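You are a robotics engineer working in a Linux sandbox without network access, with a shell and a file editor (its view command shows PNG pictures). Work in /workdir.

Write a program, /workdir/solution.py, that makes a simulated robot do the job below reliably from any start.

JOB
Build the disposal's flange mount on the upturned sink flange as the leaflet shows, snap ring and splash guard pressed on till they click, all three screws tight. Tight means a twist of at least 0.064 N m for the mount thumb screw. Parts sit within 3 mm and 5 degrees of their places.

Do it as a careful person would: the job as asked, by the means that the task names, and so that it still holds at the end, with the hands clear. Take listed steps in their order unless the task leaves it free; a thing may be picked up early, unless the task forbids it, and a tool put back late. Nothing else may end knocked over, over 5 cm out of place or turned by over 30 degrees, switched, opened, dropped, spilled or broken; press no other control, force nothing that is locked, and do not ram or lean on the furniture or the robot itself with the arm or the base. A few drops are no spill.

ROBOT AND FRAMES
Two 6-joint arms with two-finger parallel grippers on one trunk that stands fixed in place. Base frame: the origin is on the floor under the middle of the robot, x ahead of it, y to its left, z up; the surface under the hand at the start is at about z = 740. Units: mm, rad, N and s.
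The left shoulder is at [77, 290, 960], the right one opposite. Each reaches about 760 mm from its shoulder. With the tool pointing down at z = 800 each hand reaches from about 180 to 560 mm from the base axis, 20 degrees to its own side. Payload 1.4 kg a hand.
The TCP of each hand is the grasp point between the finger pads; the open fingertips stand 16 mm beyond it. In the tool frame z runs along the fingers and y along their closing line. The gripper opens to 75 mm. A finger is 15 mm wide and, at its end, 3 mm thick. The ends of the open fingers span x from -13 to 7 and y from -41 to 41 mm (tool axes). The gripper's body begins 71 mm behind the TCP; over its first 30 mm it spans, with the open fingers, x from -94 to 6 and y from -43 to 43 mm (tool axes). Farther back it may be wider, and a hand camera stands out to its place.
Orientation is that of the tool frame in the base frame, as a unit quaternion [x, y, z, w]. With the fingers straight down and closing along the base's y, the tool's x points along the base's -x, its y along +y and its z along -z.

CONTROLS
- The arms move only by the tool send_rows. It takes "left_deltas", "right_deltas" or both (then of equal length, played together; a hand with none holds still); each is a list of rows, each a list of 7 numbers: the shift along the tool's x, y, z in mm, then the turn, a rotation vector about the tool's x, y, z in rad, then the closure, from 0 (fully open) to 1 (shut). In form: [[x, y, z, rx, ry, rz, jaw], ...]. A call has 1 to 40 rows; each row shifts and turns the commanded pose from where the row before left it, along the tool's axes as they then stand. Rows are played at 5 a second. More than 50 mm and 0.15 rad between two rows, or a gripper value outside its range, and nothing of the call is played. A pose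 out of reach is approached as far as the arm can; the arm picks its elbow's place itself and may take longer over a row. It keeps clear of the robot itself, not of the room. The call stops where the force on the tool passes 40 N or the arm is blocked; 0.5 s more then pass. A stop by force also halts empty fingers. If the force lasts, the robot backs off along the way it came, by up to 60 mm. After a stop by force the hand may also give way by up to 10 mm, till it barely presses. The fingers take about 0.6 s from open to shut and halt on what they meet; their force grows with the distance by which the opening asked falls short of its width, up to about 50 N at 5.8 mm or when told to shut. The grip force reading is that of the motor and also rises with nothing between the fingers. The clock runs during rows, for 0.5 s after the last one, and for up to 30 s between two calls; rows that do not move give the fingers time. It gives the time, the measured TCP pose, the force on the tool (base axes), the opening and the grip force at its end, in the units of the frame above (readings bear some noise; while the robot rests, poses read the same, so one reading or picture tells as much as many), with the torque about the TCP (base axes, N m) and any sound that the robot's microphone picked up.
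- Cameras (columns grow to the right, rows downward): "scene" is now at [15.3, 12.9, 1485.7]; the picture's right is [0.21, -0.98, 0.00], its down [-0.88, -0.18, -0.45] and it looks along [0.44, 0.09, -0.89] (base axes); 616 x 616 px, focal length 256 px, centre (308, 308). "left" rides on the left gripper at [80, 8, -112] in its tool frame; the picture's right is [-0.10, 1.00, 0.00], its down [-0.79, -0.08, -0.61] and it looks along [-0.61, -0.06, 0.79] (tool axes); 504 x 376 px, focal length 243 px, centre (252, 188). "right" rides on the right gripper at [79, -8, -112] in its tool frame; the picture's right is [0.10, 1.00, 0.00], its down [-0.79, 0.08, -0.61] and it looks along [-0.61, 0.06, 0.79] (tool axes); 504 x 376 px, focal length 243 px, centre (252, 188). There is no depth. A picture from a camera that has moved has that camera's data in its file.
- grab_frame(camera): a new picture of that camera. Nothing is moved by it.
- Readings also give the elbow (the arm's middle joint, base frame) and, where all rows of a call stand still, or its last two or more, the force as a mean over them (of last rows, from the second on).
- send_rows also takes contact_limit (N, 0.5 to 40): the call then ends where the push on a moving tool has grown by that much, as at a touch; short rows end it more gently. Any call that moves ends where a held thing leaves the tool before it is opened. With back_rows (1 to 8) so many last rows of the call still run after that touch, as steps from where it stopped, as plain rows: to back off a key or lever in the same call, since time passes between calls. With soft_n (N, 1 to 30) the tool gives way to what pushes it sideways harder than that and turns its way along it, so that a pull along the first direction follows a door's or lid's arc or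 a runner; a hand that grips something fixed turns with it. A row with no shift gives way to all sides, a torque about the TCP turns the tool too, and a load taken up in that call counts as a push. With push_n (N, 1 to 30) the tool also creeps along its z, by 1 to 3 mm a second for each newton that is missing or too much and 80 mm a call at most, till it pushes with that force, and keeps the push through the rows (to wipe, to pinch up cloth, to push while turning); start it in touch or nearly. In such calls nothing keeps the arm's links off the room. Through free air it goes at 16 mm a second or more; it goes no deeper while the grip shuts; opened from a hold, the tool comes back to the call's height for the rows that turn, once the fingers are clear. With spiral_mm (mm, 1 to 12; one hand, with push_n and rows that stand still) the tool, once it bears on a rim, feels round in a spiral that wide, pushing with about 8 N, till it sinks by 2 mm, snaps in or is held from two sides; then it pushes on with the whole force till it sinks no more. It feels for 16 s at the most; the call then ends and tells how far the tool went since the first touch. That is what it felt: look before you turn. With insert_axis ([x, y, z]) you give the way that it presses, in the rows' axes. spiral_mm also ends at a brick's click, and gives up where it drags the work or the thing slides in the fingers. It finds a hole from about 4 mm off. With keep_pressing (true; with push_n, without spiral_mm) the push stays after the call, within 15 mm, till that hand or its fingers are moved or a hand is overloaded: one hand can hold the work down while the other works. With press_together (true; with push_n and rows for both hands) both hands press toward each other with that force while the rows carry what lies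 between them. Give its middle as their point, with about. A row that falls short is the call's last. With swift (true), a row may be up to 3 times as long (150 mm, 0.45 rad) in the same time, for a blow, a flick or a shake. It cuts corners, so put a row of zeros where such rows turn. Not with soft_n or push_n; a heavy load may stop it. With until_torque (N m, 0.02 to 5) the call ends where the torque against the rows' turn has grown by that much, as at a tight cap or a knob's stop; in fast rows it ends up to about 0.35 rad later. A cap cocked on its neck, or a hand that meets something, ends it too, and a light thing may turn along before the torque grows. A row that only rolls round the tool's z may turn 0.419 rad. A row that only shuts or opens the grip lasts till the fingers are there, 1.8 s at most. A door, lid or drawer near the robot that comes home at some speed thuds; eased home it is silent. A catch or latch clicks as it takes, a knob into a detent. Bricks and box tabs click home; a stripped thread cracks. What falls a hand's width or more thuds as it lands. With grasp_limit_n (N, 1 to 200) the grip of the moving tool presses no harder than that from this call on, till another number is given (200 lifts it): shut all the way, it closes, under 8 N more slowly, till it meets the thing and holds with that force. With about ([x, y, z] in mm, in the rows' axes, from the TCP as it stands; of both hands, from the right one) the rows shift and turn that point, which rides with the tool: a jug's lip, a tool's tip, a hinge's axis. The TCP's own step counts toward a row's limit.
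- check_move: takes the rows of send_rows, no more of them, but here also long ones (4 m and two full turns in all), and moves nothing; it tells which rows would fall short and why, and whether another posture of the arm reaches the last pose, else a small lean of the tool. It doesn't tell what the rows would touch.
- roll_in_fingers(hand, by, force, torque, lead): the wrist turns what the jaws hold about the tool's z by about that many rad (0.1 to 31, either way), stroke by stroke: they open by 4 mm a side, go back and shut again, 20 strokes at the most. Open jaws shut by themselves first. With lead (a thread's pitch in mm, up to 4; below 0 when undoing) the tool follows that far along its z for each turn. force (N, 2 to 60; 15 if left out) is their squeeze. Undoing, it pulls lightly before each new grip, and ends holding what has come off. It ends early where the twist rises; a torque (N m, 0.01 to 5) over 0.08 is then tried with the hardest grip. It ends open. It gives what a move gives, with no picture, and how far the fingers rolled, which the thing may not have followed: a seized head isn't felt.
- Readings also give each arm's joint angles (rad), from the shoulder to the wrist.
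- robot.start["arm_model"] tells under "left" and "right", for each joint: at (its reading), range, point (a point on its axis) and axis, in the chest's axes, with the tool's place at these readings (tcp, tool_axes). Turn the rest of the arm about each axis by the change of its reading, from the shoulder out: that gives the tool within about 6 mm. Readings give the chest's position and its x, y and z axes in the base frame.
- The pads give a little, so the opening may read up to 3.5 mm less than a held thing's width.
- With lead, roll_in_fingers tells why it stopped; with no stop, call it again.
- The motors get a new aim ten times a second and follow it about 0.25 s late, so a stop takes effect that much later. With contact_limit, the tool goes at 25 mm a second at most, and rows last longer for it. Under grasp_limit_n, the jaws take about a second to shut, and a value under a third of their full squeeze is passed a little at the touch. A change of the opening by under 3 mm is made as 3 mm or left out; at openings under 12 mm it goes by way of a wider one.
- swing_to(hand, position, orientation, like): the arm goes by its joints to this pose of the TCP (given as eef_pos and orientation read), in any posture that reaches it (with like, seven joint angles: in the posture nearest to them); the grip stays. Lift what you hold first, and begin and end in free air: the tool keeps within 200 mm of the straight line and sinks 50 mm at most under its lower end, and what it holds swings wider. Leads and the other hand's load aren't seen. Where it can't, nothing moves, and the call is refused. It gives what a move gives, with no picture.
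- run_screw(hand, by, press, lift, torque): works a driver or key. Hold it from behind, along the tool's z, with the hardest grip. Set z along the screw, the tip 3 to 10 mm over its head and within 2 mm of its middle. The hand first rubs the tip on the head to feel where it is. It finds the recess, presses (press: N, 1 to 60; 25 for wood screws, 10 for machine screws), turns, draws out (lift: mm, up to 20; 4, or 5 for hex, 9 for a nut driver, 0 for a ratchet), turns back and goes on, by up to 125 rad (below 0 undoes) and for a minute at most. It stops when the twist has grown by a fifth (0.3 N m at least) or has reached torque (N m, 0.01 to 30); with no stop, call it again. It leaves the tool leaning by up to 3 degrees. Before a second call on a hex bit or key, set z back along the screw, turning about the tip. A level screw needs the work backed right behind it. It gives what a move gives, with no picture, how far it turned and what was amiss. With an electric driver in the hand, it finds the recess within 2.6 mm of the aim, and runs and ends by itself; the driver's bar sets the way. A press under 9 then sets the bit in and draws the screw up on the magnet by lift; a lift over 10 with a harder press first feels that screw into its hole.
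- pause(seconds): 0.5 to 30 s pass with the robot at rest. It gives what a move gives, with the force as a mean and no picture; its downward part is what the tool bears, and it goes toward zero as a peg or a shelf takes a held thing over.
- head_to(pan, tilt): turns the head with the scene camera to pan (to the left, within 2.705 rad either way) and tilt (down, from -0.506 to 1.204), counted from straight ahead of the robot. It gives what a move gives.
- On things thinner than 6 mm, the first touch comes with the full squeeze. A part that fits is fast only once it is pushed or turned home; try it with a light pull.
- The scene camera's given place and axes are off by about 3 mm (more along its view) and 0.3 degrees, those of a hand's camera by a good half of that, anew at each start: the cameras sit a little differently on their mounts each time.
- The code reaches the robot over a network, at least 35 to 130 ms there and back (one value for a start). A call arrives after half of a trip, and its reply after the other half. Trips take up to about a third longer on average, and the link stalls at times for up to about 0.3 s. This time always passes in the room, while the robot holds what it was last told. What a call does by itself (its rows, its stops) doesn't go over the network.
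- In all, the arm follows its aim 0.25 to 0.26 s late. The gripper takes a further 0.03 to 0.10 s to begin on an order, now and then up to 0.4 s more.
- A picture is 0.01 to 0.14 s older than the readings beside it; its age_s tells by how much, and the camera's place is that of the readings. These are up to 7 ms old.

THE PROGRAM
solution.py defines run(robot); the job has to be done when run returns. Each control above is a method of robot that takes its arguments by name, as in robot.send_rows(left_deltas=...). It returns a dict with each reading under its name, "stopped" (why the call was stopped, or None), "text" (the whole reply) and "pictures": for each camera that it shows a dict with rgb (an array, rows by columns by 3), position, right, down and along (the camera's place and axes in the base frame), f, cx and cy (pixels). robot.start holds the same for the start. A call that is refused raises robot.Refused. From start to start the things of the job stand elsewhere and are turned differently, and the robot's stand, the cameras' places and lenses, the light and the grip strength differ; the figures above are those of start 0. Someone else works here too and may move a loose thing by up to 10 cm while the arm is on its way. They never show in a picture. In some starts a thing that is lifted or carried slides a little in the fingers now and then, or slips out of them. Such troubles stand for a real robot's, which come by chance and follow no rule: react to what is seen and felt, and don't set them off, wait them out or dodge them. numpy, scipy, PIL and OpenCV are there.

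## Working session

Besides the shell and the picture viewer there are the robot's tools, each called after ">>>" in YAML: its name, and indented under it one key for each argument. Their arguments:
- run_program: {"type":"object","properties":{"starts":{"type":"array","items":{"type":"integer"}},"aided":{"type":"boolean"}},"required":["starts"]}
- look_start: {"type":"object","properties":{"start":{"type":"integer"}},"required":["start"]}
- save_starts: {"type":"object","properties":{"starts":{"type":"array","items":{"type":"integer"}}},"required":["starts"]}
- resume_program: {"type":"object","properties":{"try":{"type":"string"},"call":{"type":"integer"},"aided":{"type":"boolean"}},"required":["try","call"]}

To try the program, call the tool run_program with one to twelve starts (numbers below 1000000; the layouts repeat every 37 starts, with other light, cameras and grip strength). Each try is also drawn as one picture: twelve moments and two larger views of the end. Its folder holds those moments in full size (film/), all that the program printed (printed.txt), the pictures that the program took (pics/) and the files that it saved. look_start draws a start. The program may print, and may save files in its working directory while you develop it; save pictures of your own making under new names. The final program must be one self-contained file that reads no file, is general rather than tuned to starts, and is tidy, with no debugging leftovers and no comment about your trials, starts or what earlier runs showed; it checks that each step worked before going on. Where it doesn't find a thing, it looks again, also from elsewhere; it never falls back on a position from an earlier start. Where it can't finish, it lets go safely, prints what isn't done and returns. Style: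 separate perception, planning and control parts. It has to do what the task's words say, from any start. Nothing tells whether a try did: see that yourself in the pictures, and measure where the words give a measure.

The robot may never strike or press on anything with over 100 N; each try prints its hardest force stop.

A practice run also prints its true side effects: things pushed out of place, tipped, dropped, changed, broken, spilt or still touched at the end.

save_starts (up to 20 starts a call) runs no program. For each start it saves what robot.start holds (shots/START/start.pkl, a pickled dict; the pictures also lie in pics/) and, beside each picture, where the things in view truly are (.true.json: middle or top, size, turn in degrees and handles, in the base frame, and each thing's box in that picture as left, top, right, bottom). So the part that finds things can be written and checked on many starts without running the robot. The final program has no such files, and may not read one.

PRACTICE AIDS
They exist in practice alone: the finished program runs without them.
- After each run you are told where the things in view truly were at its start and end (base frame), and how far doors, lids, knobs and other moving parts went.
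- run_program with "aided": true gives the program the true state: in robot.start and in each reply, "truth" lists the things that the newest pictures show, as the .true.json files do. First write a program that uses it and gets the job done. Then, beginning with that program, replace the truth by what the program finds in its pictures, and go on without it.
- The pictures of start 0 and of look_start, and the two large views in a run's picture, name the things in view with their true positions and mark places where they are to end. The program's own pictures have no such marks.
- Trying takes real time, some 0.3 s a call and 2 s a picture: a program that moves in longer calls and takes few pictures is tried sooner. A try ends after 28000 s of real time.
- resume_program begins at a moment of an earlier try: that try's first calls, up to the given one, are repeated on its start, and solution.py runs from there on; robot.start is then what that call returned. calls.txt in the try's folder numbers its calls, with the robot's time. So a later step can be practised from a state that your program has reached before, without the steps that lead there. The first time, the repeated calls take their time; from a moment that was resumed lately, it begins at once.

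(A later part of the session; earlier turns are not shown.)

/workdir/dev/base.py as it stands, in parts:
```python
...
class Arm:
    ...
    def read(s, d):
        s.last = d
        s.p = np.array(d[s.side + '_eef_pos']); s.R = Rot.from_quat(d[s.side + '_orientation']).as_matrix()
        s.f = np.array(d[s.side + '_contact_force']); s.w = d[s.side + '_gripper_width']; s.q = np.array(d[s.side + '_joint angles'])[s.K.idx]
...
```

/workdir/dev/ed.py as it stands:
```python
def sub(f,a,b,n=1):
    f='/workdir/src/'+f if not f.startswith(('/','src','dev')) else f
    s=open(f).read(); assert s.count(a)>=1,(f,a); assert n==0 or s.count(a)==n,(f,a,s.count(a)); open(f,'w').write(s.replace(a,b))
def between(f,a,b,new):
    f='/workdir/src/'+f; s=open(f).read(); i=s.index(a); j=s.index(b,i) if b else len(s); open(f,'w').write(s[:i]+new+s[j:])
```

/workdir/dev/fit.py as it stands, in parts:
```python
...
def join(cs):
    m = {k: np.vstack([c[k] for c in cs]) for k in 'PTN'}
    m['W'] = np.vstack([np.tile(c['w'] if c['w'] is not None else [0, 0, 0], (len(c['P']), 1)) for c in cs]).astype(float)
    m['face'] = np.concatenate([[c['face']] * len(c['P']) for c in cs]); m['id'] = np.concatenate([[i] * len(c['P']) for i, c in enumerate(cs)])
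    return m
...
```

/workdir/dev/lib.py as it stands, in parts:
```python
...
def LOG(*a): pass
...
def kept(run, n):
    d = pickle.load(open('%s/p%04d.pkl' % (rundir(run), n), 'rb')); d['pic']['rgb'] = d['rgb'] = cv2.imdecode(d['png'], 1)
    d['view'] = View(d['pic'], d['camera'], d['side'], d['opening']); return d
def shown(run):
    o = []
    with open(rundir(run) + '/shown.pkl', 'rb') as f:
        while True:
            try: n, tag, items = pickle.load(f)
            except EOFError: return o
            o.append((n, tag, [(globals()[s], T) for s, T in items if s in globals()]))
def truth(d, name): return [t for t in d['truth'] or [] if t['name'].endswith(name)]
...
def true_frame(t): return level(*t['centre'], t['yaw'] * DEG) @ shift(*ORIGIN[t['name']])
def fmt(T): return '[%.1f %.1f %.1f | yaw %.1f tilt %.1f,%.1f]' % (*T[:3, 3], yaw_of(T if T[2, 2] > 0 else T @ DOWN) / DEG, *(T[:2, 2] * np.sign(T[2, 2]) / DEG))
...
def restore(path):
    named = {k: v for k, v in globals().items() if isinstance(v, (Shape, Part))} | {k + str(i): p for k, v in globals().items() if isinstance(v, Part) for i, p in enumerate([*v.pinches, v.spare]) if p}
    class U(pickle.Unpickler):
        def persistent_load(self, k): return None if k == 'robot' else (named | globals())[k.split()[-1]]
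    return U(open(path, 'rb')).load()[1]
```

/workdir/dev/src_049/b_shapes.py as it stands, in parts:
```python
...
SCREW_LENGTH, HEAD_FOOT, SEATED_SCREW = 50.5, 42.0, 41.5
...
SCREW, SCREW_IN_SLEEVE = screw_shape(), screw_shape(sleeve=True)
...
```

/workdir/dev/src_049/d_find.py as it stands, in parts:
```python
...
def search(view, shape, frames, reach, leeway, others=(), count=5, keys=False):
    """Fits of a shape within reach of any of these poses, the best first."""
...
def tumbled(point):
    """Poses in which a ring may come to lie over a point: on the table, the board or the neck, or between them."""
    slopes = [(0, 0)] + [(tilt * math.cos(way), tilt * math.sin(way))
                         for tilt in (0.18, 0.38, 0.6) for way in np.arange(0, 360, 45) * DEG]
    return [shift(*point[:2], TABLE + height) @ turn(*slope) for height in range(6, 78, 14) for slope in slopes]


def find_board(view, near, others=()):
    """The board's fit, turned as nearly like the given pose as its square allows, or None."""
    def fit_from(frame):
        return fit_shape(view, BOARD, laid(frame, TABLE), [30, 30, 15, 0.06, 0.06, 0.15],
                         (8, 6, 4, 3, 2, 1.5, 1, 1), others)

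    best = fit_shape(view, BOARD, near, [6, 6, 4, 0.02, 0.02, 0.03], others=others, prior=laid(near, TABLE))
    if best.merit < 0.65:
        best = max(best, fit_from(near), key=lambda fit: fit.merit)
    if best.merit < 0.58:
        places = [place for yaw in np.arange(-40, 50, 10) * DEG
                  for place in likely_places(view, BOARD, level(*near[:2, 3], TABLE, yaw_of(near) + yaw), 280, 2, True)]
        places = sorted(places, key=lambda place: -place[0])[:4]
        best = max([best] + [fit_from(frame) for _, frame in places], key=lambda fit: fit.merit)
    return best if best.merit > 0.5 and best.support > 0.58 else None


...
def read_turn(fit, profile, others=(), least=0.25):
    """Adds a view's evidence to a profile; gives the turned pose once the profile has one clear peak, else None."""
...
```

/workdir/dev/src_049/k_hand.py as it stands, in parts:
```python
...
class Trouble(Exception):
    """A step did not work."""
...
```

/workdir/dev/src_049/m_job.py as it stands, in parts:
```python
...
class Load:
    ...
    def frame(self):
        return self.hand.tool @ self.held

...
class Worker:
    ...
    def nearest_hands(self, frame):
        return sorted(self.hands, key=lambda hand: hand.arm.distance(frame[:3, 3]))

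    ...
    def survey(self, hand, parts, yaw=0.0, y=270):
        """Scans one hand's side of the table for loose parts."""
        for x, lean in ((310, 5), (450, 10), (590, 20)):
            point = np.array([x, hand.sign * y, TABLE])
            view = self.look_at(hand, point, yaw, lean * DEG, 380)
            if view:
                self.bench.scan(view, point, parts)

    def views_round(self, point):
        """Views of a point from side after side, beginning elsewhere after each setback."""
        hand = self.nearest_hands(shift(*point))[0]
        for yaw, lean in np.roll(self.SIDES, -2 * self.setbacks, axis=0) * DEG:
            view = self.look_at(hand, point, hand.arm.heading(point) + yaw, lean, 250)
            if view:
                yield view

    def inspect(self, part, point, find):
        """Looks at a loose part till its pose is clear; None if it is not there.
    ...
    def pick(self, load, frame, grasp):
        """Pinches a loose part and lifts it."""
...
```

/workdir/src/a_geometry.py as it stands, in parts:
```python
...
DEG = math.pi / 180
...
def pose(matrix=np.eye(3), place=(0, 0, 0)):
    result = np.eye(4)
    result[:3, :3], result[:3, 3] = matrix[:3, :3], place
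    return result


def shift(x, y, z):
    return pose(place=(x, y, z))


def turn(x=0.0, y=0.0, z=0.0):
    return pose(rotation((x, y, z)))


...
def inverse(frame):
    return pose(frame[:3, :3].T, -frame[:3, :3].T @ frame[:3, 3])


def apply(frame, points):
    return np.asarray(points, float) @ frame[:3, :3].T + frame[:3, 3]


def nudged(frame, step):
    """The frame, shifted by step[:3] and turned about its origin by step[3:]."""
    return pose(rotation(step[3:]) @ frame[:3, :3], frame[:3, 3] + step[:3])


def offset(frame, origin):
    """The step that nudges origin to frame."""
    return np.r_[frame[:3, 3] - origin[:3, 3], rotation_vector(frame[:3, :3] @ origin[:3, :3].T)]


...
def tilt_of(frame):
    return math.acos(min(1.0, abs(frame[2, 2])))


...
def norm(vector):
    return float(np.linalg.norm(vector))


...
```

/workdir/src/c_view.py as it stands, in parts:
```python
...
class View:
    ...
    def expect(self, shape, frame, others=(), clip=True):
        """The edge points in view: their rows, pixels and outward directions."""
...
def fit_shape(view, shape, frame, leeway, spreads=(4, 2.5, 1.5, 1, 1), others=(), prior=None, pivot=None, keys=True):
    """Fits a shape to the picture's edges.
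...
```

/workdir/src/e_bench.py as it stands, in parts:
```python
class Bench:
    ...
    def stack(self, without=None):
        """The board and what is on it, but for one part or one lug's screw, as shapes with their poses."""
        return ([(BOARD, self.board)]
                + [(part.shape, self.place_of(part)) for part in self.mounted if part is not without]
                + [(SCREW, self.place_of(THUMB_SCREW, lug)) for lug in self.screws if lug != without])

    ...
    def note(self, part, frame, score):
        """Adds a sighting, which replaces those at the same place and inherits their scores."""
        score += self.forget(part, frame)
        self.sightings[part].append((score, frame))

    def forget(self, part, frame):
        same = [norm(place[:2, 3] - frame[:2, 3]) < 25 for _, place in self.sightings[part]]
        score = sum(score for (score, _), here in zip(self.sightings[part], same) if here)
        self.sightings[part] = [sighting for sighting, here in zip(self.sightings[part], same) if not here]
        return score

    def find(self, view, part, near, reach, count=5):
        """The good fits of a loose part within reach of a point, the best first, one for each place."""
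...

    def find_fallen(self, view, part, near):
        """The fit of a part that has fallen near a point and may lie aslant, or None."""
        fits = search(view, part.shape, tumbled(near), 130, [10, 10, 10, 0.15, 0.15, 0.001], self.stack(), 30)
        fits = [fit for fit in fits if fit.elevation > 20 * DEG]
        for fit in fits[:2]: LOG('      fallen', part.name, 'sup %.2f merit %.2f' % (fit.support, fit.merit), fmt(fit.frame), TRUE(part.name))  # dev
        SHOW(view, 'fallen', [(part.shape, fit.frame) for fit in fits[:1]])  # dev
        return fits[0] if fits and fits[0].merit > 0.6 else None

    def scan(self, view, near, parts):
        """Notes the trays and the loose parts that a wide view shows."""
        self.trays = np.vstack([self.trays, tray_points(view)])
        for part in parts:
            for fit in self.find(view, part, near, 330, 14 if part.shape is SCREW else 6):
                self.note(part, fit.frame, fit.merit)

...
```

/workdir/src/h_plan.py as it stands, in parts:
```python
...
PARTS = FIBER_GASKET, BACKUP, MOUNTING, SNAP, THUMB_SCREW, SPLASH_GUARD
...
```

```bash
cd /workdir && cat > dev/t17.py <<'E'
"""find_fallen offline: t17.py k n"""
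exec(open('/workdir/dev/lib.py').read())
def SHOW(*a): pass
def TRUE(*a): return ''
import re
cases = []
for run in sorted(glob.glob('/workdir/runs/049_start*') + glob.glob('/workdir/runs/050_start*')):
    seen = set(); cnt = {}
    for l in open(run + '/out.txt'):
        m = re.match(r' *(\d+) +fallen ([a-z ]+) sup (\S+) merit (\S+) .*TRUE \((\S+) (\S+) (\S+) y\S+ t(\d+)', l)
        if m and m[1] not in seen:
            seen.add(m[1]); cnt[m[2]] = cnt.get(m[2], 0) + 1
            if cnt[m[2]] <= 2 or (float(m[4]) < .65 and cnt[m[2]] in (3, 9, 10, 14, 20)): cases.append((run, int(m[1]), m[2], float(m[4]), np.array(m.groups()[4:7], float), int(m[8])))
k, n = map(int, sys.argv[1:3])
for run, num, name, merit, true, tilt in cases[k::n]:
    part = next(p for p in PARTS if p.name == name)
    ck = max(c for c in glob.glob(run + '/ck*.pkl') if int(c[-8:-4]) <= num); b = restore(ck).bench
    b.board = [i[0][1] for m, t, i in shown(run) if m <= num and t in ('board', 'track')][-1]
    d = kept(run, num); fl = truth(d, 'flange')
    t0 = time.time(); fit = b.find_fallen(d['view'], part, true + [8, -5, 25])
    rel = apply(inverse(true_frame(fl[0])), true) if fl else None
    print(run[-11:], num, name, 'was %.2f' % merit, 'now', fit and '%.2f %s tilt %.0f' % (fit.merit, (inverse(b.board) @ fit.frame)[:3, 3], tilt_of(fit.frame) / DEG), 'true', rel, tilt, '%.0fs' % (time.time() - t0), flush=True)
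E
python3 - <<'E'
exec(open('dev/ed.py').read())
sub('d_find.py', '''def find_board(view''', '''def polish(fit, leeway, others):
    """The best fit nearby, begun nearer and farther along the line of sight and at other slopes."""
    for _ in range(3):
        ray = fit.frame[:3, 3] - fit.view.eye
        starts = [nudged(fit.frame, np.r_[ray * farther, roll, pitch, 0])
                  for farther, roll, pitch in itertools.product((-0.04, 0, 0.04), *[(-0.1, 0, 0.1)] * 2)]
        best = max((fit_shape(fit.view, fit.shape, start, leeway, others=others) for start in starts),
                   key=lambda fit: fit.merit)
        if best.merit < fit.merit + 0.02:
            break
        fit = best
    return fit


def find_board(view''')
between('e_bench.py', '    def find_fallen(', '    def scan(', '''    def find_fallen(self, view, part, near):
        """The fit of a part that has fallen near a point and may lie aslant, or None."""
        leeway, others = [10, 10, 10, 0.15, 0.15, 0.001], self.stack()
        fits = [fit for fit in search(view, part.shape, tumbled(near), 130, leeway, others, 30)
                if fit.elevation > 20 * DEG]
        fits = sorted((polish(fit, leeway, others) for fit in fits[:4]), key=lambda fit: -fit.merit)
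        for fit in fits[:2]: LOG('      fallen', part.name, 'sup %.2f merit %.2f' % (fit.support, fit.merit), fmt(fit.frame), TRUE(part.name))  # dev
        SHOW(view, 'fallen', [(part.shape, fit.frame) for fit in fits[:1]])  # dev
        return fits[0] if fits and fits[0].merit > 0.6 and fits[0].elevation > 20 * DEG else None

''')
E
sed -i 's/merit > 0.6 and fits\[0\].elevation/merit > 0.6 and fits[0].elevation/' src/e_bench.py
export OMP_NUM_THREADS=1 OPENBLAS_NUM_THREADS=1; (timeout 560 python3 dev/t17.py 0 4 > /tmp/a.txt 2>&1 & timeout 560 python3 dev/t17.py 1 4 > /tmp/b.txt 2>&1; wait); cat /tmp/a.txt /tmp/b.txt
```

```text
049_start16 122 fiber gasket was 0.78 now 0.78 [ 2.32 -4.   65.59] tilt 28 true [ 3.07 -5.62 63.  ] 27 25s
049_start16 338 mounting ring was 0.70 now 0.70 [ 4.9  -4.91 69.33] tilt 25 true [ 4.06 -5.79 63.  ] 26 29s
049_start21 207 backup ring was 0.69 now 0.69 [-22.99  51.4   59.77] tilt 26 true [-23.77  52.23  61.  ] 26 29s
049_start21 333 mounting ring was 0.35 now None true [ 4.92  5.82 67.  ] 27 26s
049_start35 127 fiber gasket was 0.73 now 0.73 [ 4.89 -5.2  65.13] tilt 32 true [ 6.71 -8.49 62.  ] 32 21s
049_start35 287 backup ring was 0.61 now 0.81 [ 32.03 -37.72  62.81] tilt 25 true [ 33.81 -38.32  62.  ] 25 31s
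/049_start7 122 fiber gasket was 0.84 now 0.84 [-1.6  -2.51 65.71] tilt 17 true [-2.58 -2.52 66.  ] 18 23s
/049_start7 371 mounting ring was 0.49 now None true [11.03  3.79 68.  ] 31 21s
050_start16 215 backup ring was 0.88 now 0.92 [ -4.28 -11.91  67.21] tilt 29 true [ -5.39 -13.27  67.  ] 29 24s
050_start16 469 snap ring was 0.80 now 0.80 [31.68 20.66 61.98] tilt 32 true [34.58 23.35 60.  ] 32 20s
050_start21 113 fiber gasket was 0.85 now 0.85 [15.02 -2.46 67.05] tilt 27 true [17.8  -3.35 63.  ] 27 19s
050_start21 418 snap ring was 0.65 now 0.65 [  0.78 -34.07  80.19] tilt 26 true [  8.07 -31.75  64.  ] 25 21s
050_start21 1191 splash guard was 0.79 now 0.79 [ -0.32 -28.74  83.41] tilt 0 true [  0.42 -29.41  84.  ] 0 23s
050_start28 341 mounting ring was 0.65 now 0.65 [-4.25 11.4  70.45] tilt 18 true [-2.58 12.1  66.  ] 18 27s
050_start28 1145 splash guard was 0.81 now 0.81 [-4.76  1.94 69.77] tilt 7 true [-2.96  1.1  72.  ] 7 23s
050_start30 224 backup ring was 0.50 now 0.78 [ 6.18 -9.37 67.74] tilt 29 true [  8.45 -12.23  67.  ] 29 26s
050_start30 1003 mounting ring was 0.71 now 0.71 [-17.49  50.99  63.63] tilt 33 true [-17.13  52.35  61.  ] 29 26s
050_start30 1746 splash guard was 0.77 now 0.77 [ 9.57 -1.15 70.32] tilt 19 true [ 6.31 -0.38 72.  ] 19 23s
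050_start33 199 backup ring was 0.87 now 0.87 [ -60.75 -264.87    5.75] tilt 1 true [ -59.38 -264.12    4.  ] 0 17s
050_start35 123 fiber gasket was 0.78 now 0.78 [22.74 -8.76 64.6 ] tilt 26 true [26.32 -9.6  61.  ] 27 18s
050_start35 417 snap ring was 0.56 now None true [ 29.53 -15.9   64.  ] 25 24s
050_start35 1111 splash guard was 0.70 now 0.71 [-9.64 10.31 73.45] tilt 34 true [-6.68  5.33 72.  ] 34 24s
050_start35 1251 splash guard was 0.37 now None true [-6.68  5.33 72.  ] 34 25s
049_start16 125 fiber gasket was 0.66 now None true [ 3.07 -5.62 63.  ] 27 19s
049_start16 342 mounting ring was 0.47 now None true [ 4.06 -5.79 63.  ] 26 26s
049_start21 210 backup ring was 0.69 now 0.70 [-21.53  51.77  61.33] tilt 26 true [-23.77  52.23  61.  ] 26 28s
049_start21 637 splash guard was 0.78 now 0.78 [29.75 12.   71.48] tilt 1 true [29.76 11.82 74.  ] 1 24s
049_start35 130 fiber gasket was 0.49 now None true [ 6.71 -8.49 62.  ] 32 21s
049_start35 375 mounting ring was 0.69 now 0.69 [-17.9   10.61  69.6 ] tilt 34 true [-18.43  11.24  64.  ] 27 27s
/049_start7 207 backup ring was 0.94 now 0.94 [-13.1    0.68  67.9 ] tilt 29 true [-14.73  -1.98  67.  ] 29 26s
/049_start7 1457 splash guard was 0.79 now 0.79 [22.5  16.07 72.7 ] tilt 1 true [22.74 15.61 74.  ] 1 24s
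050_start16 251 backup ring was 0.89 now 0.90 [ 8.85 17.74 67.51] tilt 29 true [10.71 20.45 66.  ] 29 26s
050_start16 472 snap ring was 0.43 now None true [34.58 23.35 60.  ] 32 23s
050_start21 116 fiber gasket was 0.77 now 0.77 [16.85 -2.82 67.32] tilt 26 true [17.8  -3.35 63.  ] 27 22s
050_start21 421 snap ring was 0.70 now 0.70 [  7.81 -29.91  66.71] tilt 25 true [  8.07 -31.75  64.  ] 25 21s
050_start28 148 fiber gasket was 0.74 now 0.74 [-0.63  1.77 64.27] tilt 20 true [ 0.14  4.   64.  ] 20 21s
050_start28 344 mounting ring was 0.57 now None true [-2.58 12.1  66.  ] 18 20s
050_start30 120 fiber gasket was 0.78 now 0.78 [-4.19  4.35 66.35] tilt 31 true [-8.57  4.95 68.  ] 30 16s
050_start30 249 backup ring was 0.43 now 0.79 [ 6.75 -9.2  67.33] tilt 29 true [  8.45 -12.23  67.  ] 29 25s
050_start30 1006 mounting ring was 0.64 now 0.64 [-22.95  45.82  65.25] tilt 30 true [-17.13  52.35  61.  ] 29 27s
050_start30 1749 splash guard was 0.83 now 0.83 [10.88  0.05 70.17] tilt 19 true [ 6.31 -0.38 72.  ] 19 24s
050_start33 205 backup ring was 0.96 now 0.96 [ -59.22 -266.25    5.92] tilt 0 true [ -59.38 -264.12    4.  ] 0 33s
050_start35 126 fiber gasket was 0.83 now 0.83 [24.27 -8.89 64.47] tilt 28 true [26.32 -9.6  61.  ] 27 24s
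050_start35 420 snap ring was 0.80 now 0.80 [ 27.11 -16.21  66.01] tilt 25 true [ 29.53 -15.9   64.  ] 25 19s
050_start35 1120 splash guard was 0.43 now None true [-6.68  5.33 72.  ] 34 26s
050_start35 1336 splash guard was 0.37 now None true [-6.68  5.33 72.  ] 34 24s
```

```bash
cd /workdir && python3 - <<'E'
exec(open('dev/ed.py').read())
between('m_job.py', '    def inspect(self', '    def pick(self', '''    def inspect(self, part, point, find, patience=2):
        """Looks at a loose part till its pose is clear; None if it is not there.

        Find gives the part's fit in a view, near a point, or None.
        """
        point, profile, hits, misses = np.array(point), np.zeros(360), 0, 0
        for view in self.views_round(point):
            fit = find(view, part, point)
            if not fit:
                misses += 1
                if misses >= patience + 2 * bool(hits):
                    break
                continue
            hits, centred = hits + 1, norm(fit.frame[:2, 3] - point[:2]) < 25
            point[:], found = fit.frame[:3, 3], fit.frame
            profile *= centred
            if part.shape.folds:
                found = read_turn(fit, profile, self.bench.stack(), 0.25 if hits < 5 else 0.15)
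            if found is not None and centred:
                return found
        return None

    def revisit(self, part, count):
        """Goes through a part's sightings till one proves true; of the likeliest few, the nearest is first."""
        bench = self.bench
        while bench.sightings[part]:
            likeliest = sorted(bench.sightings[part], key=lambda sighting: -sighting[0])[:count]
            frame = min((place for _, place in likeliest), key=lambda place: place[0, 3])
            found = self.inspect(part, frame[:3, 3], bench.find_near)
            bench.forget(part, frame)
            if found is not None:
                bench.note(part, found, 2.0)
                return found
        return None

    def locate(self, part, count=1):
        """The pose of a loose part, of which there may be several: where it was seen, where it fell, or elsewhere."""
        found = self.revisit(part, count)
        if found is None and self.stray:
            found = self.inspect(part, self.stray.left_at, self.bench.find_fallen, patience=5)
        for (yaw, y), hand in itertools.product(((0, 270), (0.7, 130), (-0.7, 400)), self.hands):
            if found is None:
                self.survey(hand, [part], yaw * hand.sign, y)
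                found = self.revisit(part, count)
        if found is None:
            raise Trouble(f"the {part.name} was not found")
        return found

    def feeder(self, part):
        """The hand on whose side a loose part lies."""
        _, frame = max(self.bench.sightings[part] or [(0, self.locate(part))], key=lambda sighting: sighting[0])
        return self.nearest_hands(frame)[0]

''')
E
awk '($1>=425 && $1<=520) || ($1>=1160 && $1<=1200)' runs/050_start28/out.txt | grep -v "settle" | cut -c1-200; awk '($1>=520 && $1<=610)' runs/050_start21/out.txt | grep -v "settle\|track\|lugs" | cut -c1-200
```

```text
 425       held snap ring open 2.9 sup 0.84 slid [ 0.71 -0.48 -0.    0.2  -0.24 -0.72] 
 425    goal 0.0 0.7754791056137949
 430       held snap ring open 2.9 sup 0.63 slid [ 0.9  -1.02 -0.3  -0.17 -0.07 -0.82] TRUE (-2 1 104 y-3 t1)
 430       board sup 0.95 merit 0.84 [424.5 56.2 739.8 | yaw -87.8 tilt 0.2,0.0] TRUE (426 68 740 y-88 t0)
 431 DROP snap ring 4 4
 432 TROUBLE dropped for a test put_on
 441       board sup 0.92 merit 0.92 [425.5 56.5 740.4 | yaw -89.4 tilt 0.4,0.1] TRUE (426 68 740 y-88 t0)
 444       board sup 0.91 merit 0.91 [424.3 56.7 740.0 | yaw -89.6 tilt -0.2,0.1] TRUE (426 68 740 y-88 t0)
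 444       lugs sup 0.69 key 0.77 rival 0.23 n 1 [0.1 0.6 40.0 | yaw 120.3 tilt 0.0,-0.0] TRUE (0 0 40 y0 t0)
 444       mounted snap ring sup 0.58 share 0.30 [0.2 -0.5 60.4 | yaw 0.0 tilt -0.1,0.8] TRUE (1 -1 64 y-2 t11)
 447       board sup 0.92 merit 0.92 [424.7 57.5 740.6 | yaw -89.4 tilt 0.1,-0.0] TRUE (426 68 740 y-88 t0)
 447       lugs sup 0.62 key 0.75 rival 0.23 n 1 [0.5 -0.4 40.1 | yaw 120.2 tilt 0.0,0.0] TRUE (0 0 40 y0 t0)
 447       mounted snap ring sup 0.66 share 0.34 [0.5 0.4 59.6 | yaw 0.0 tilt 2.5,-1.6] TRUE (1 -1 64 y-2 t11)
 450       board sup 0.90 merit 0.90 [423.8 56.9 739.9 | yaw -89.5 tilt 0.1,0.0] TRUE (426 68 740 y-88 t0)
 450       lugs sup 0.59 key 0.63 rival 0.23 n 1 [-0.3 0.1 40.0 | yaw 120.0 tilt -0.0,-0.0] TRUE (0 0 40 y0 t0)
 450       mounted snap ring sup 0.68 share 0.30 [0.5 0.1 59.1 | yaw 0.0 tilt 2.4,0.2] TRUE (1 -1 64 y-2 t11)
 456       board sup 0.91 merit 0.87 [424.6 59.1 740.2 | yaw -89.4 tilt -0.3,-0.1] TRUE (426 68 740 y-88 t0)
 466       track sup 0.91 share 0.69 key 0.94 [424.2 58.8 740.2 | yaw -89.4 tilt -0.3,-0.0] TRUE (426 68 740 y-88 t0)
 470       track sup 0.90 share 0.67 key 0.91 [424.0 58.0 739.6 | yaw -89.3 tilt -0.3,0.1] TRUE (426 68 740 y-88 t0)
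 470    tips [-19.05   6.49  72.62]
 471       press 6 [-1.5  2.4 10.4] lead 32
 472       press 8 [ 0.2  1.4 13.5] lead 39
 473       press 10 [-0.3  2.3 15.3] lead 45
 474       press 12 [ 0.6  1.7 18.2] lead 51
 475       press 14 [-0.2  2.4 18.4] lead 58
 476       press 16 [-1.8  1.5 19.8] lead 64
 477       press 18 [-0.8  2.1 21.5] lead 70
 478    [t=801 send_rows {}] ['stopped in row 2 (left hand): the force on the tool passed its limit at 40 N (the readings are from after the stop); the commanded pose is now the measured one']
 479       press 20 [0.  0.1 0.2] lead 0
 482       board sup 0.92 merit 0.88 [424.4 58.8 740.4 | yaw -89.3 tilt -0.3,-0.0] TRUE (426 68 740 y-88 t0)
 482       mounted snap ring sup 0.77 share 0.32 [0.3 -0.3 56.8 | yaw 0.0 tilt -0.3,0.1] TRUE (0 0 56 y-2 t0)
 482 TROUBLE the snap ring did not click <lambda>
 488       board sup 0.92 merit 0.92 [425.1 56.1 740.5 | yaw -89.4 tilt 0.4,0.3] TRUE (426 68 740 y-88 t0)
 491       board sup 0.89 merit 0.89 [423.8 56.8 739.6 | yaw -89.4 tilt 0.2,0.0] TRUE (426 68 740 y-88 t0)
 491       lugs sup 0.64 key 0.70 rival 0.23 n 1 [-0.2 0.2 40.0 | yaw 120.1 tilt -0.0,-0.0] TRUE (0 0 40 y0 t0)
 491       mounted snap ring sup 0.96 share 0.29 [-0.5 -0.4 56.2 | yaw -0.0 tilt -0.8,-0.5] TRUE (0 0 56 y-2 t0)
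 494       board sup 0.84 merit 0.84 [424.1 57.8 740.3 | yaw -89.4 tilt -0.0,0.4] TRUE (426 68 740 y-88 t0)
 494       lugs sup 0.71 key 0.73 rival 0.23 n 1 [0.1 -0.3 40.0 | yaw 120.0 tilt 0.0,-0.0] TRUE (0 0 40 y0 t0)
 494       mounted snap ring sup 0.87 share 0.24 [-0.0 -0.3 56.9 | yaw -0.0 tilt -1.4,-1.6] TRUE (0 0 56 y-2 t0)
 497       board sup 0.91 merit 0.91 [425.0 58.1 740.4 | yaw -89.3 tilt 0.0,0.2] TRUE (426 68 740 y-88 t0)
 497       lugs sup 0.70 key 0.64 rival 0.23 n 1 [1.0 0.1 40.1 | yaw 120.3 tilt 0.0,-0.0] TRUE (0 0 40 y0 t0)
 497       mounted snap ring sup 0.74 share 0.34 [-0.1 -0.4 56.1 | yaw -0.0 tilt 0.7,-0.7] TRUE (0 0 56 y-2 t0)
 502       board sup 0.95 merit 0.93 [424.1 56.1 740.7 | yaw -89.4 tilt 0.0,0.2] TRUE (426 68 740 y-88 t0)
 506       track sup 0.93 share 0.73 key 0.98 [424.5 56.6 740.5 | yaw -89.5 tilt -0.0,0.2] TRUE (426 68 740 y-88 t0)
 510       track sup 0.91 share 0.69 key 0.97 [423.8 56.4 740.7 | yaw -89.5 tilt 0.1,0.2] TRUE (426 68 740 y-88 t0)
 510    tips [16.02 -9.04 60.91]
 511       press 6 [-1.2  0.1  4.8] lead 21
 512       press 8 [-0.6 -0.6  7.4] lead 27
 513       press 10 [-0.8 -0.5  9.6] lead 34
 514       press 12 [ 0.2 -0.8 11.4] lead 41
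 515       press 14 [-0.2 -0.5 13.8] lead 48
 516    [t=854 send_rows {}] ['heard: snap']
 516       press 16 [-1.7  0.6 14.5] lead 54
 519       sway [ 0.3 -0.3  0.4]
1161       profile 44 peak 1.22 rival 0.10
1161       held splash guard open 3.2 sup 0.78 slid [-1.61  0.21 -0.4   1.05  0.59 -1.98] TRUE (-1 2 120 y138 t6)
1161    goal 45.0 0.0
1165       profile 44 peak 1.07 rival 0.09
1165       held splash guard open 3.2 sup 0.78 slid [-1.63  0.29 -0.31  0.84  0.68 -2.03] TRUE (2 2 106 y90 t0)
1165       board sup 0.94 merit 0.72 [424.3 57.6 740.4 | yaw -89.3 tilt 0.1,0.0] TRUE (426 68 740 y-88 t0)
1175       profile 44 peak 0.78 rival 0.06
1175       held splash guard open 3.2 sup 0.78 slid [-1.46  0.46 -0.23  0.53  0.8  -1.77] TRUE (0 0 78 y90 t1)
1175       track sup 0.90 share 0.37 key 0.63 [424.7 57.9 740.3 | yaw -89.3 tilt 0.1,0.0] TRUE (426 68 740 y-88 t0)
1175    over [-0.5 -0.9 76.3 | yaw -0.2 tilt 0.5,-0.4] f [0.4 0.  0.2]
1179       profile 44 peak 0.75 rival 0.05
1179       held splash guard open 3.2 sup 0.77 slid [-1.45  0.46 -0.15  0.47  0.85 -1.79] TRUE (0 0 78 y90 t0)
1179       track sup 0.89 share 0.39 key 0.86 [424.7 58.0 740.3 | yaw -89.3 tilt 0.1,0.1] TRUE (426 68 740 y-88 t0)
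1179    over [0.1 -0.5 77.5 | yaw 0.0 tilt 0.2,-0.3] f [ 0.4  0.5 -0.2]
1182       profile 44 peak 0.75 rival 0.05
1182       held splash guard open 3.2 sup 0.80 slid [-1.3   0.33 -0.6   1.08  1.11 -1.73] TRUE (0 0 72 y90 t1)
1182       track sup 0.87 share 0.33 key 0.00 [424.2 57.5 740.5 | yaw -89.5 tilt 0.2,0.1] TRUE (426 68 740 y-88 t0)
1182    over [0.1 -1.0 70.4 | yaw 0.0 tilt 0.2,0.4] f [ 0.3 -0.8  1.2]
1182    attempts 1
1187       board None TRUE (426 68 740 y-88 t0)
1187 TROUBLE the sink flange is no longer where it was put_on
1191       board sup 0.65 merit 0.65 [426.9 56.3 739.3 | yaw -89.5 tilt -0.5,2.1] TRUE (426 68 740 y-88 t0)
1194       board sup 0.86 merit 0.63 [424.1 56.9 740.2 | yaw -89.4 tilt 0.4,0.2] TRUE (426 68 740 y-88 t0)
1194       lugs sup 0.60 key 0.62 rival 0.23 n 1 [-1.8 -0.0 39.9 | yaw -120.9 tilt -0.0,-0.0] TRUE (-0 1 40 y119 t0)
1194       mounted splash guard sup 0.90 share 0.76 [0.6 -0.1 65.5 | yaw 45.0 tilt 0.2,-0.5] TRUE (0 0 68 y90 t0)
1197       board sup 0.85 merit 0.61 [423.2 58.6 741.1 | yaw -89.4 tilt 0.7,-0.2] TRUE (426 68 740 y-88 t0)
1197       lugs sup 0.58 key 0.57 rival 0.32 n 17 [-1.7 -0.8 39.8 | yaw -120.7 tilt 0.0,-0.1] TRUE (-0 1 40 y119 t0)
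1197       mounted splash guard sup 0.87 share 0.74 [0.8 0.8 64.8 | yaw 45.0 tilt 0.0,-0.5] TRUE (0 0 68 y90 t0)
1200       board sup 0.93 merit 0.68 [425.5 58.5 740.2 | yaw -89.3 tilt -0.3,-0.1] TRUE (426 68 740 y-88 t0)
1200       lugs sup 0.72 key 0.71 rival 0.23 n 1 [-0.2 0.6 40.0 | yaw -121.0 tilt 0.0,0.0] TRUE (-0 1 40 y119 t0)
1200       mounted splash guard sup 0.80 share 0.79 [-0.2 0.4 65.8 | yaw 45.0 tilt -0.2,-0.1] TRUE (0 0 68 y90 t0)
 521       refit thumb screw sup 0.90 first 0.90 share 1.00 [281.6 -362.2 750.4 | yaw 0.0 tilt -0.0,2.0] TRUE (291 -355 748 y-88 t0) (341 -353 748 y-88 t0) (390 -351 748 y-88 t0)
 521    before grip miss [-1.29  0.27  1.25]
 522    gripped 18.5
 526       held thumb screw open 18.4 sup 0.72 slid [-0.09 -0.03 -0.7  -0.27  0.22 -0.  ] 
 526    goal 75.0 0.033068936670838545
 531       slid: free fit taken 0.56 0.81
 531       held thumb screw open 18.4 sup 0.81 slid [-19.36   0.01  -4.2   -0.44 -24.65  -0.03] TRUE (52 -29 86 y-43 t2)
 531       board sup 0.79 merit 0.66 [399.5 24.9 738.1 | yaw -162.7 tilt 0.8,-0.4] TRUE (408 28 740 y-163 t0)
 541       held thumb screw open 18.5 sup 0.65 slid [-0.52  0.2  -0.81  0.15 -0.64  0.  ] TRUE (38 -20 62 y-44 t27)
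 541    over [-2.1 5.0 63.8 | yaw -0.0 tilt 0.3,0.3] f [ 2.6 -0.5  1. ]
 551       held thumb screw open 18.4 sup 0.72 slid [-0.45  0.2  -0.64  0.1  -0.6   0.  ] TRUE (38 -21 64 y-44 t29)
 551    over [-2.2 5.1 63.9 | yaw -0.2 tilt 0.6,-0.9] f [ 1.5 -0.5  1.9]
 561       held thumb screw open 18.4 sup 0.71 slid [-0.15  0.15 -0.47  0.11 -0.21  0.  ] TRUE (40 -21 64 y-44 t29)
 561    over [-2.0 4.9 64.8 | yaw -0.3 tilt 0.8,-1.3] f [1.6 0.1 1.4]
 571       held thumb screw open 18.4 sup 0.73 slid [-0.46  0.23 -0.59  0.03 -0.64  0.  ] TRUE (40 -21 64 y-44 t29)
 571    over [-1.7 4.3 64.9 | yaw -0.1 tilt 0.4,-0.5] f [ 1.9 -1.1  2.2]
 574       held thumb screw open 18.4 sup 0.57 slid [ 0.04  0.03 -0.24  0.16  0.02  0.  ] TRUE (38 -21 60 y-44 t31)
 574    over [-3.3 7.2 60.2 | yaw 0.2 tilt 1.1,-2.8] f [0.5 0.6 5.8]
 585       slid: free fit taken 0.53 0.80
 585       held thumb screw open 18.4 sup 0.80 slid [20.28  0.03  3.84 -0.23 26.15 -0.05] TRUE (49 -24 60 y-43 t27)
 585    over [2.5 13.9 61.4 | yaw 0.1 tilt -0.4,-25.0] f [-0.5  0.4  0.9]
 595       held thumb screw open 18.4 sup 0.78 slid [ 0.79 -0.23  0.37  0.27  1.09 -0.  ] TRUE (53 -29 58 y-44 t1)
 595    over [2.5 -1.3 58.0 | yaw 0.3 tilt 0.7,-1.1] f [ 0.9  0.3 -0.5]
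 603       held thumb screw open 18.4 sup 0.76 slid [ 0.88  0.11  0.48 -0.06  1.2  -0.  ] TRUE (52 -29 62 y-44 t0)
 603    over [1.9 -1.8 60.2 | yaw 0.0 tilt -0.2,-0.1] f [0.3 0.1 0.4]
 606       held thumb screw open 18.4 sup 0.76 slid [ 0.89  0.02  0.44  0.08  1.2  -0.  ] TRUE (51 -30 56 y-44 t0)
 606    over [1.1 -1.9 54.7 | yaw 0.1 tilt -0.1,-0.2] f [ 0.  -0.4  4.6]
```

```bash
cd /workdir && python3 dev/vm.py 4 c 050_start21 526 531 585 595; cp m.png m1.png;  python3 dev/vm.py 4 z 050_start21 526 531 585 595; python3 -c "
from PIL import Image
a,b=Image.open('m1.png'),Image.open('m.png'); o=Image.new('RGB',(max(a.width,b.width),a.height+b.height)); o.paste(a,(0,0)); o.paste(b,(0,a.height)); o.save('m.png')"; cat dev/t15.py
```

```text
"""replays the held fits"""
exec(open('/workdir/dev/lib.py').read())
from multiprocessing import Pool
cases=pickle.load(open('dev/held.pkl','rb'))+[dict(c,name='thumb screw',edge=False) for c in pickle.load(open('dev/screws.pkl','rb'))]; P={p.name:p for p in PARTS}; res={}
groups={}
for c in cases: groups.setdefault((c['run'],c['k']),[]).append(c)
def one(g):
    out=[]; gripped=g[0]['gripped']; held=g[0]['held'] if g[0]['name']!='thumb screw' else gripped; shape=P[g[0]['name']].shape
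    for c in g:
        d=kept(c['run'],c['n']); t=time.time()
        fit,slid=fit_held(d['view'],shape,d['tool'],held,gripped,[(BOARD,c['board'])] if c['board'] is not None else []); t=time.time()-t
        if fit.support>0.45: held=inverse(d['tool'])@fit.frame; gripped=held if slid else gripped
        if c['true'] is None: continue
        row=[]
        for F in (d['tool']@c['held'],d['tool']@held):
            rel=inverse(c['board'])@F
            e=apply(rel,(0,0,25.5))-c['true'] if shape is SCREW else (rel-c['true'])[:3,3]
            row.append([norm(e[:2]),abs(tilt_of(rel)/DEG-c['tilt']),e[2]])
        out.append((c,row,slid,fit.support,t))
    return out
with Pool(2) as p: R=sum(p.map(one,list(groups.values())),[])
for c,row,slid,sup,t in R:
    if norm(c['true'][:2] if c['name']=='thumb screw' else c['true'][:2,3])<200 and row[0][0]<15: res.setdefault(c['name']+(' edge' if c['edge'] else ''),[]).append(row)
    if slid or abs(row[1][1]-row[0][1])>2 or abs(row[1][0]-row[0][0])>1.5: print(c['run'],c['n'],c['name'],'slid' if slid else '','%.2f'%sup,np.array(row).round(1).tolist())
for k,v in sorted(res.items()):
    v=np.array(v); print('%-20s %3d'%(k,len(v)),'xy',np.sqrt((v[...,0]**2).mean(0)),'max',v[...,0].max(0).round(1),'tilt',np.sqrt((v[...,1]**2).mean(0)).round(1),'max',v[...,1].max(0).round(1),'z',v[...,2].std(0))
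print('time max',max(r[4] for r in R))
```

View /workdir/m.png

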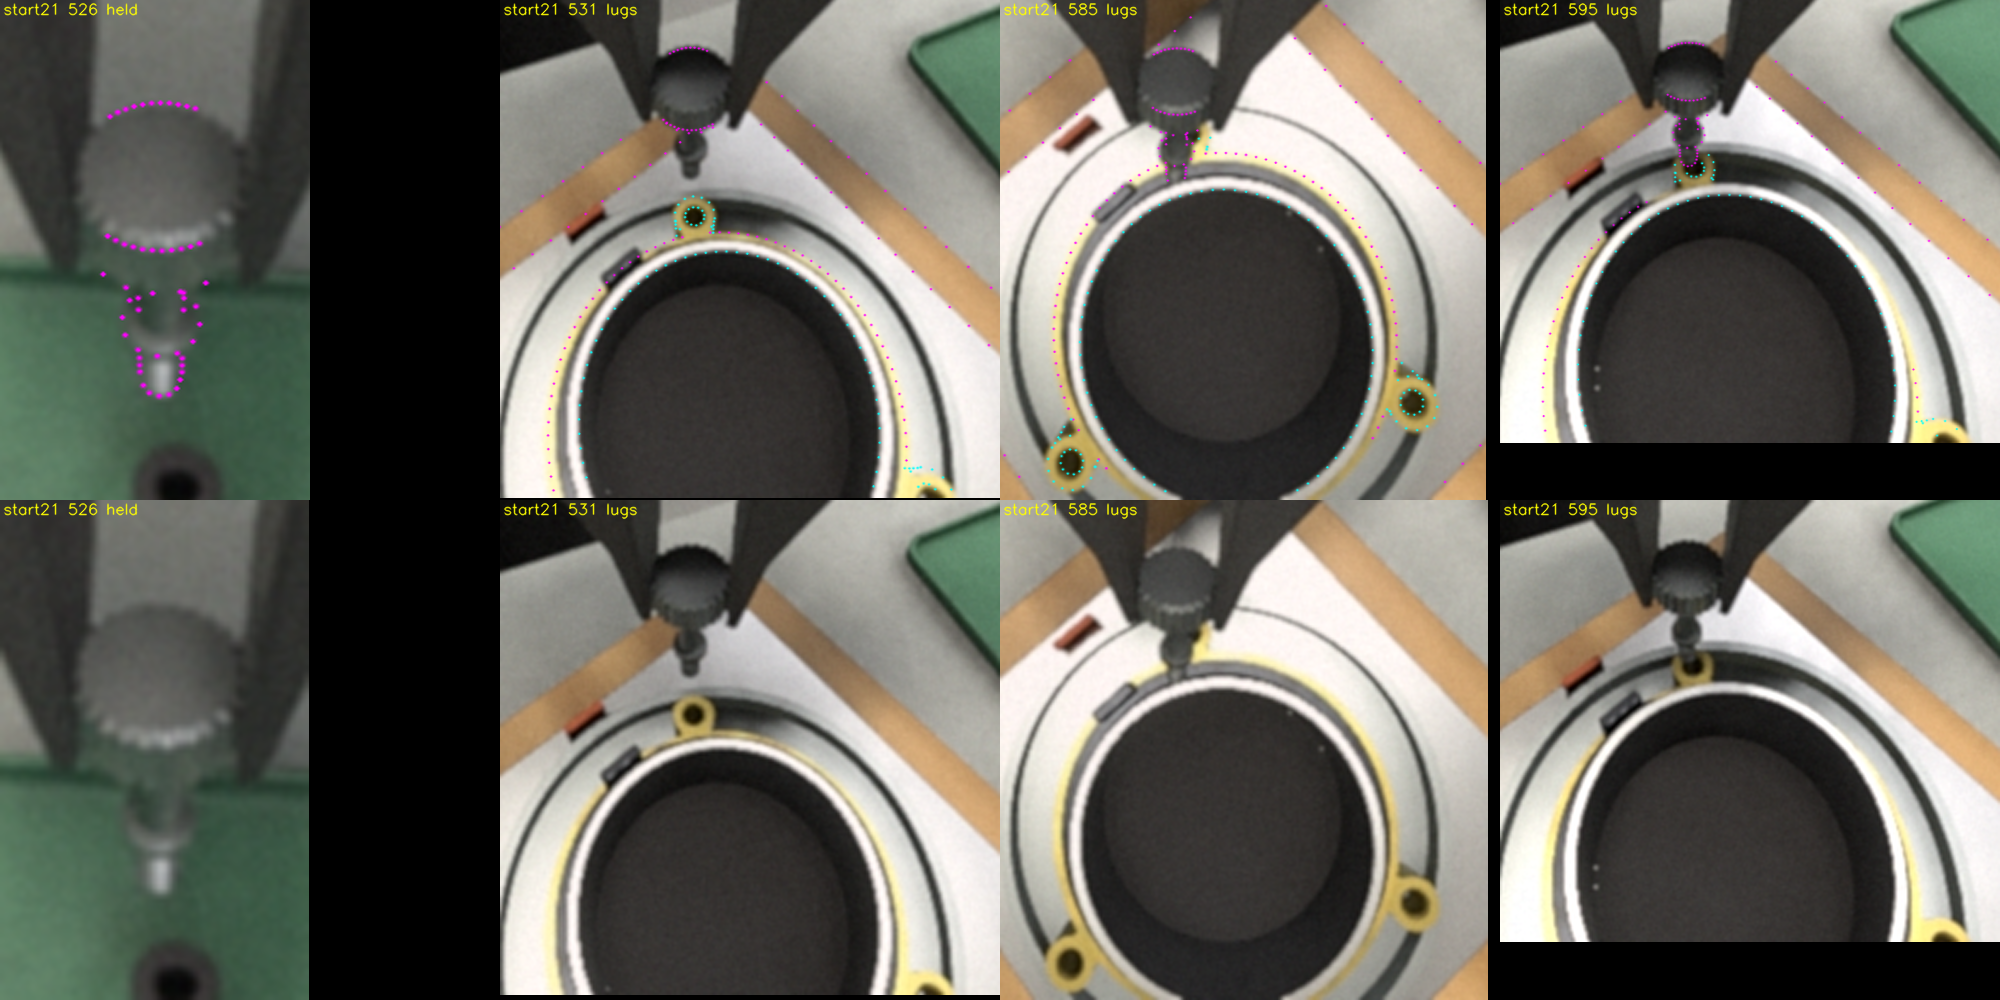

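```bash
cd /workdir && cat > dev/t18.py <<'E'
exec(open('/workdir/dev/lib.py').read())
run='050_start21'; S=shown(run)
H={n:i[0][1] for n,t,i in S if t=='held'}
d0=kept(run,526); held=inverse(d0['tool'])@H[526]
for n in (526,531,595):
  d=kept(run,n); view,tool=d['view'],d['tool']
  pivot = pose(tool, apply(tool @ held, (0, 0, HEAD_FOOT + 4))); firm=[0.3, 1.5, 1, 0.03, 0.04, 0.001]
  for z in range(-3,13,3):
    row=[]
    for p in (0,-.12,.12,-.25,.25,-.4,.4):
        f=fit_shape(view,SCREW,pivot @ shift(0, 0, z) @ turn(0, p) @ inverse(pivot) @ tool @ held,firm,pivot=pivot)
        o=offset(inverse(tool)@f.frame,held); row.append('%.2f/%d z%.0f p%.0f'%(f.support,len(view.expect(SCREW,f.frame)[0]),o[2],o[4]/DEG))
    print(n,z,' | '.join(row))
E
python3 dev/t18.py
```

```text
526 -3 0.68/53 z-1 p-0 | 0.52/47 z-2 p-5 | 0.39/56 z-3 p5 | 0.42/39 z-5 p-13 | 0.57/58 z-2 p11 | 0.15/25 z-7 p-21 | 0.37/61 z-5 p22
526 0 0.72/53 z0 p0 | 0.51/46 z-0 p-5 | 0.68/55 z0 p2 | 0.54/41 z-0 p-11 | 0.56/58 z-1 p11 | 0.50/27 z-4 p-23 | 0.24/60 z-3 p20
526 3 0.74/53 z1 p0 | 0.49/46 z1 p-6 | 0.37/59 z2 p7 | 0.40/41 z2 p-13 | 0.33/58 z3 p13 | 0.41/28 z-2 p-24 | 0.33/63 z0 p22
526 6 0.38/50 z7 p-4 | 0.49/48 z6 p-7 | 0.44/59 z3 p9 | 0.40/42 z4 p-13 | 0.37/61 z3 p15 | 0.30/30 z2 p-23 | 0.37/66 z3 p23
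526 9 0.40/58 z9 p-0 | 0.43/50 z7 p-8 | 0.31/61 z10 p5 | 0.40/43 z8 p-14 | 0.20/64 z9 p14 | 0.16/33 z5 p-23 | 0.37/66 z4 p23
526 12 0.28/60 z12 p-0 | 0.31/52 z11 p-7 | 0.28/64 z11 p7 | 0.32/46 z11 p-13 | 0.35/67 z11 p15 | 0.28/36 z8 p-23 | 0.18/70 z9 p21
531 -3 0.61/53 z-1 p-1 | 0.51/46 z-3 p-6 | 0.34/56 z-2 p5 | 0.51/37 z-5 p-13 | 0.29/57 z-2 p12 | 0.83/26 z-5 p-27 | 0.49/61 z-5 p22
531 0 0.60/51 z-0 p-1 | 0.54/48 z-1 p-5 | 0.51/57 z1 p5 | 0.42/38 z-0 p-14 | 0.41/58 z-0 p11 | 0.81/28 z-3 p-25 | 0.50/60 z-4 p22
531 3 0.59/53 z2 p-2 | 0.44/45 z1 p-7 | 0.54/57 z1 p5 | 0.41/38 z1 p-14 | 0.57/61 z2 p15 | 0.80/28 z-3 p-25 | 0.33/63 z-1 p23
531 6 0.48/56 z7 p-0 | 0.67/52 z6 p-5 | 0.29/58 z7 p3 | 0.62/40 z4 p-13 | 0.52/64 z3 p16 | 0.41/31 z1 p-23 | 0.48/65 z3 p24
531 9 0.46/57 z8 p-0 | 0.50/49 z9 p-6 | 0.45/61 z9 p6 | 0.27/44 z8 p-13 | 0.47/65 z9 p13 | 0.43/34 z6 p-22 | 0.49/65 z4 p24
531 12 0.38/58 z11 p-1 | 0.45/48 z11 p-7 | 0.41/64 z11 p7 | 0.47/46 z11 p-14 | 0.53/67 z11 p12 | 0.39/36 z8 p-23 | 0.39/69 z10 p21
595 -3 0.57/55 z-1 p1 | 0.50/45 z-3 p-6 | 0.44/56 z-2 p5 | 0.50/40 z-5 p-12 | 0.46/59 z-2 p14 | 0.87/26 z-5 p-27 | 0.57/62 z-6 p24
595 0 0.65/55 z0 p2 | 0.51/52 z-1 p-4 | 0.63/57 z1 p5 | 0.48/35 z-1 p-17 | 0.61/58 z-1 p14 | 0.84/28 z-3 p-25 | 0.46/59 z-4 p21
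595 3 0.60/56 z2 p1 | 0.47/47 z2 p-6 | 0.63/57 z1 p5 | 0.49/40 z2 p-14 | 0.54/59 z2 p12 | 0.82/28 z-3 p-25 | 0.45/63 z-1 p22
595 6 0.57/57 z7 p-2 | 0.58/48 z6 p-6 | 0.32/61 z7 p6 | 0.55/41 z3 p-14 | 0.56/63 z3 p16 | 0.36/30 z1 p-23 | 0.50/64 z3 p22
595 9 0.51/58 z9 p1 | 0.45/49 z9 p-7 | 0.56/61 z9 p8 | 0.38/46 z8 p-13 | 0.49/65 z10 p12 | 0.35/34 z6 p-22 | 0.49/65 z4 p24
595 12 0.47/61 z11 p1 | 0.45/53 z11 p-5 | 0.53/65 z10 p8 | 0.42/49 z12 p-13 | 0.54/66 z11 p12 | 0.33/37 z9 p-22 | 0.44/69 z10 p21
```

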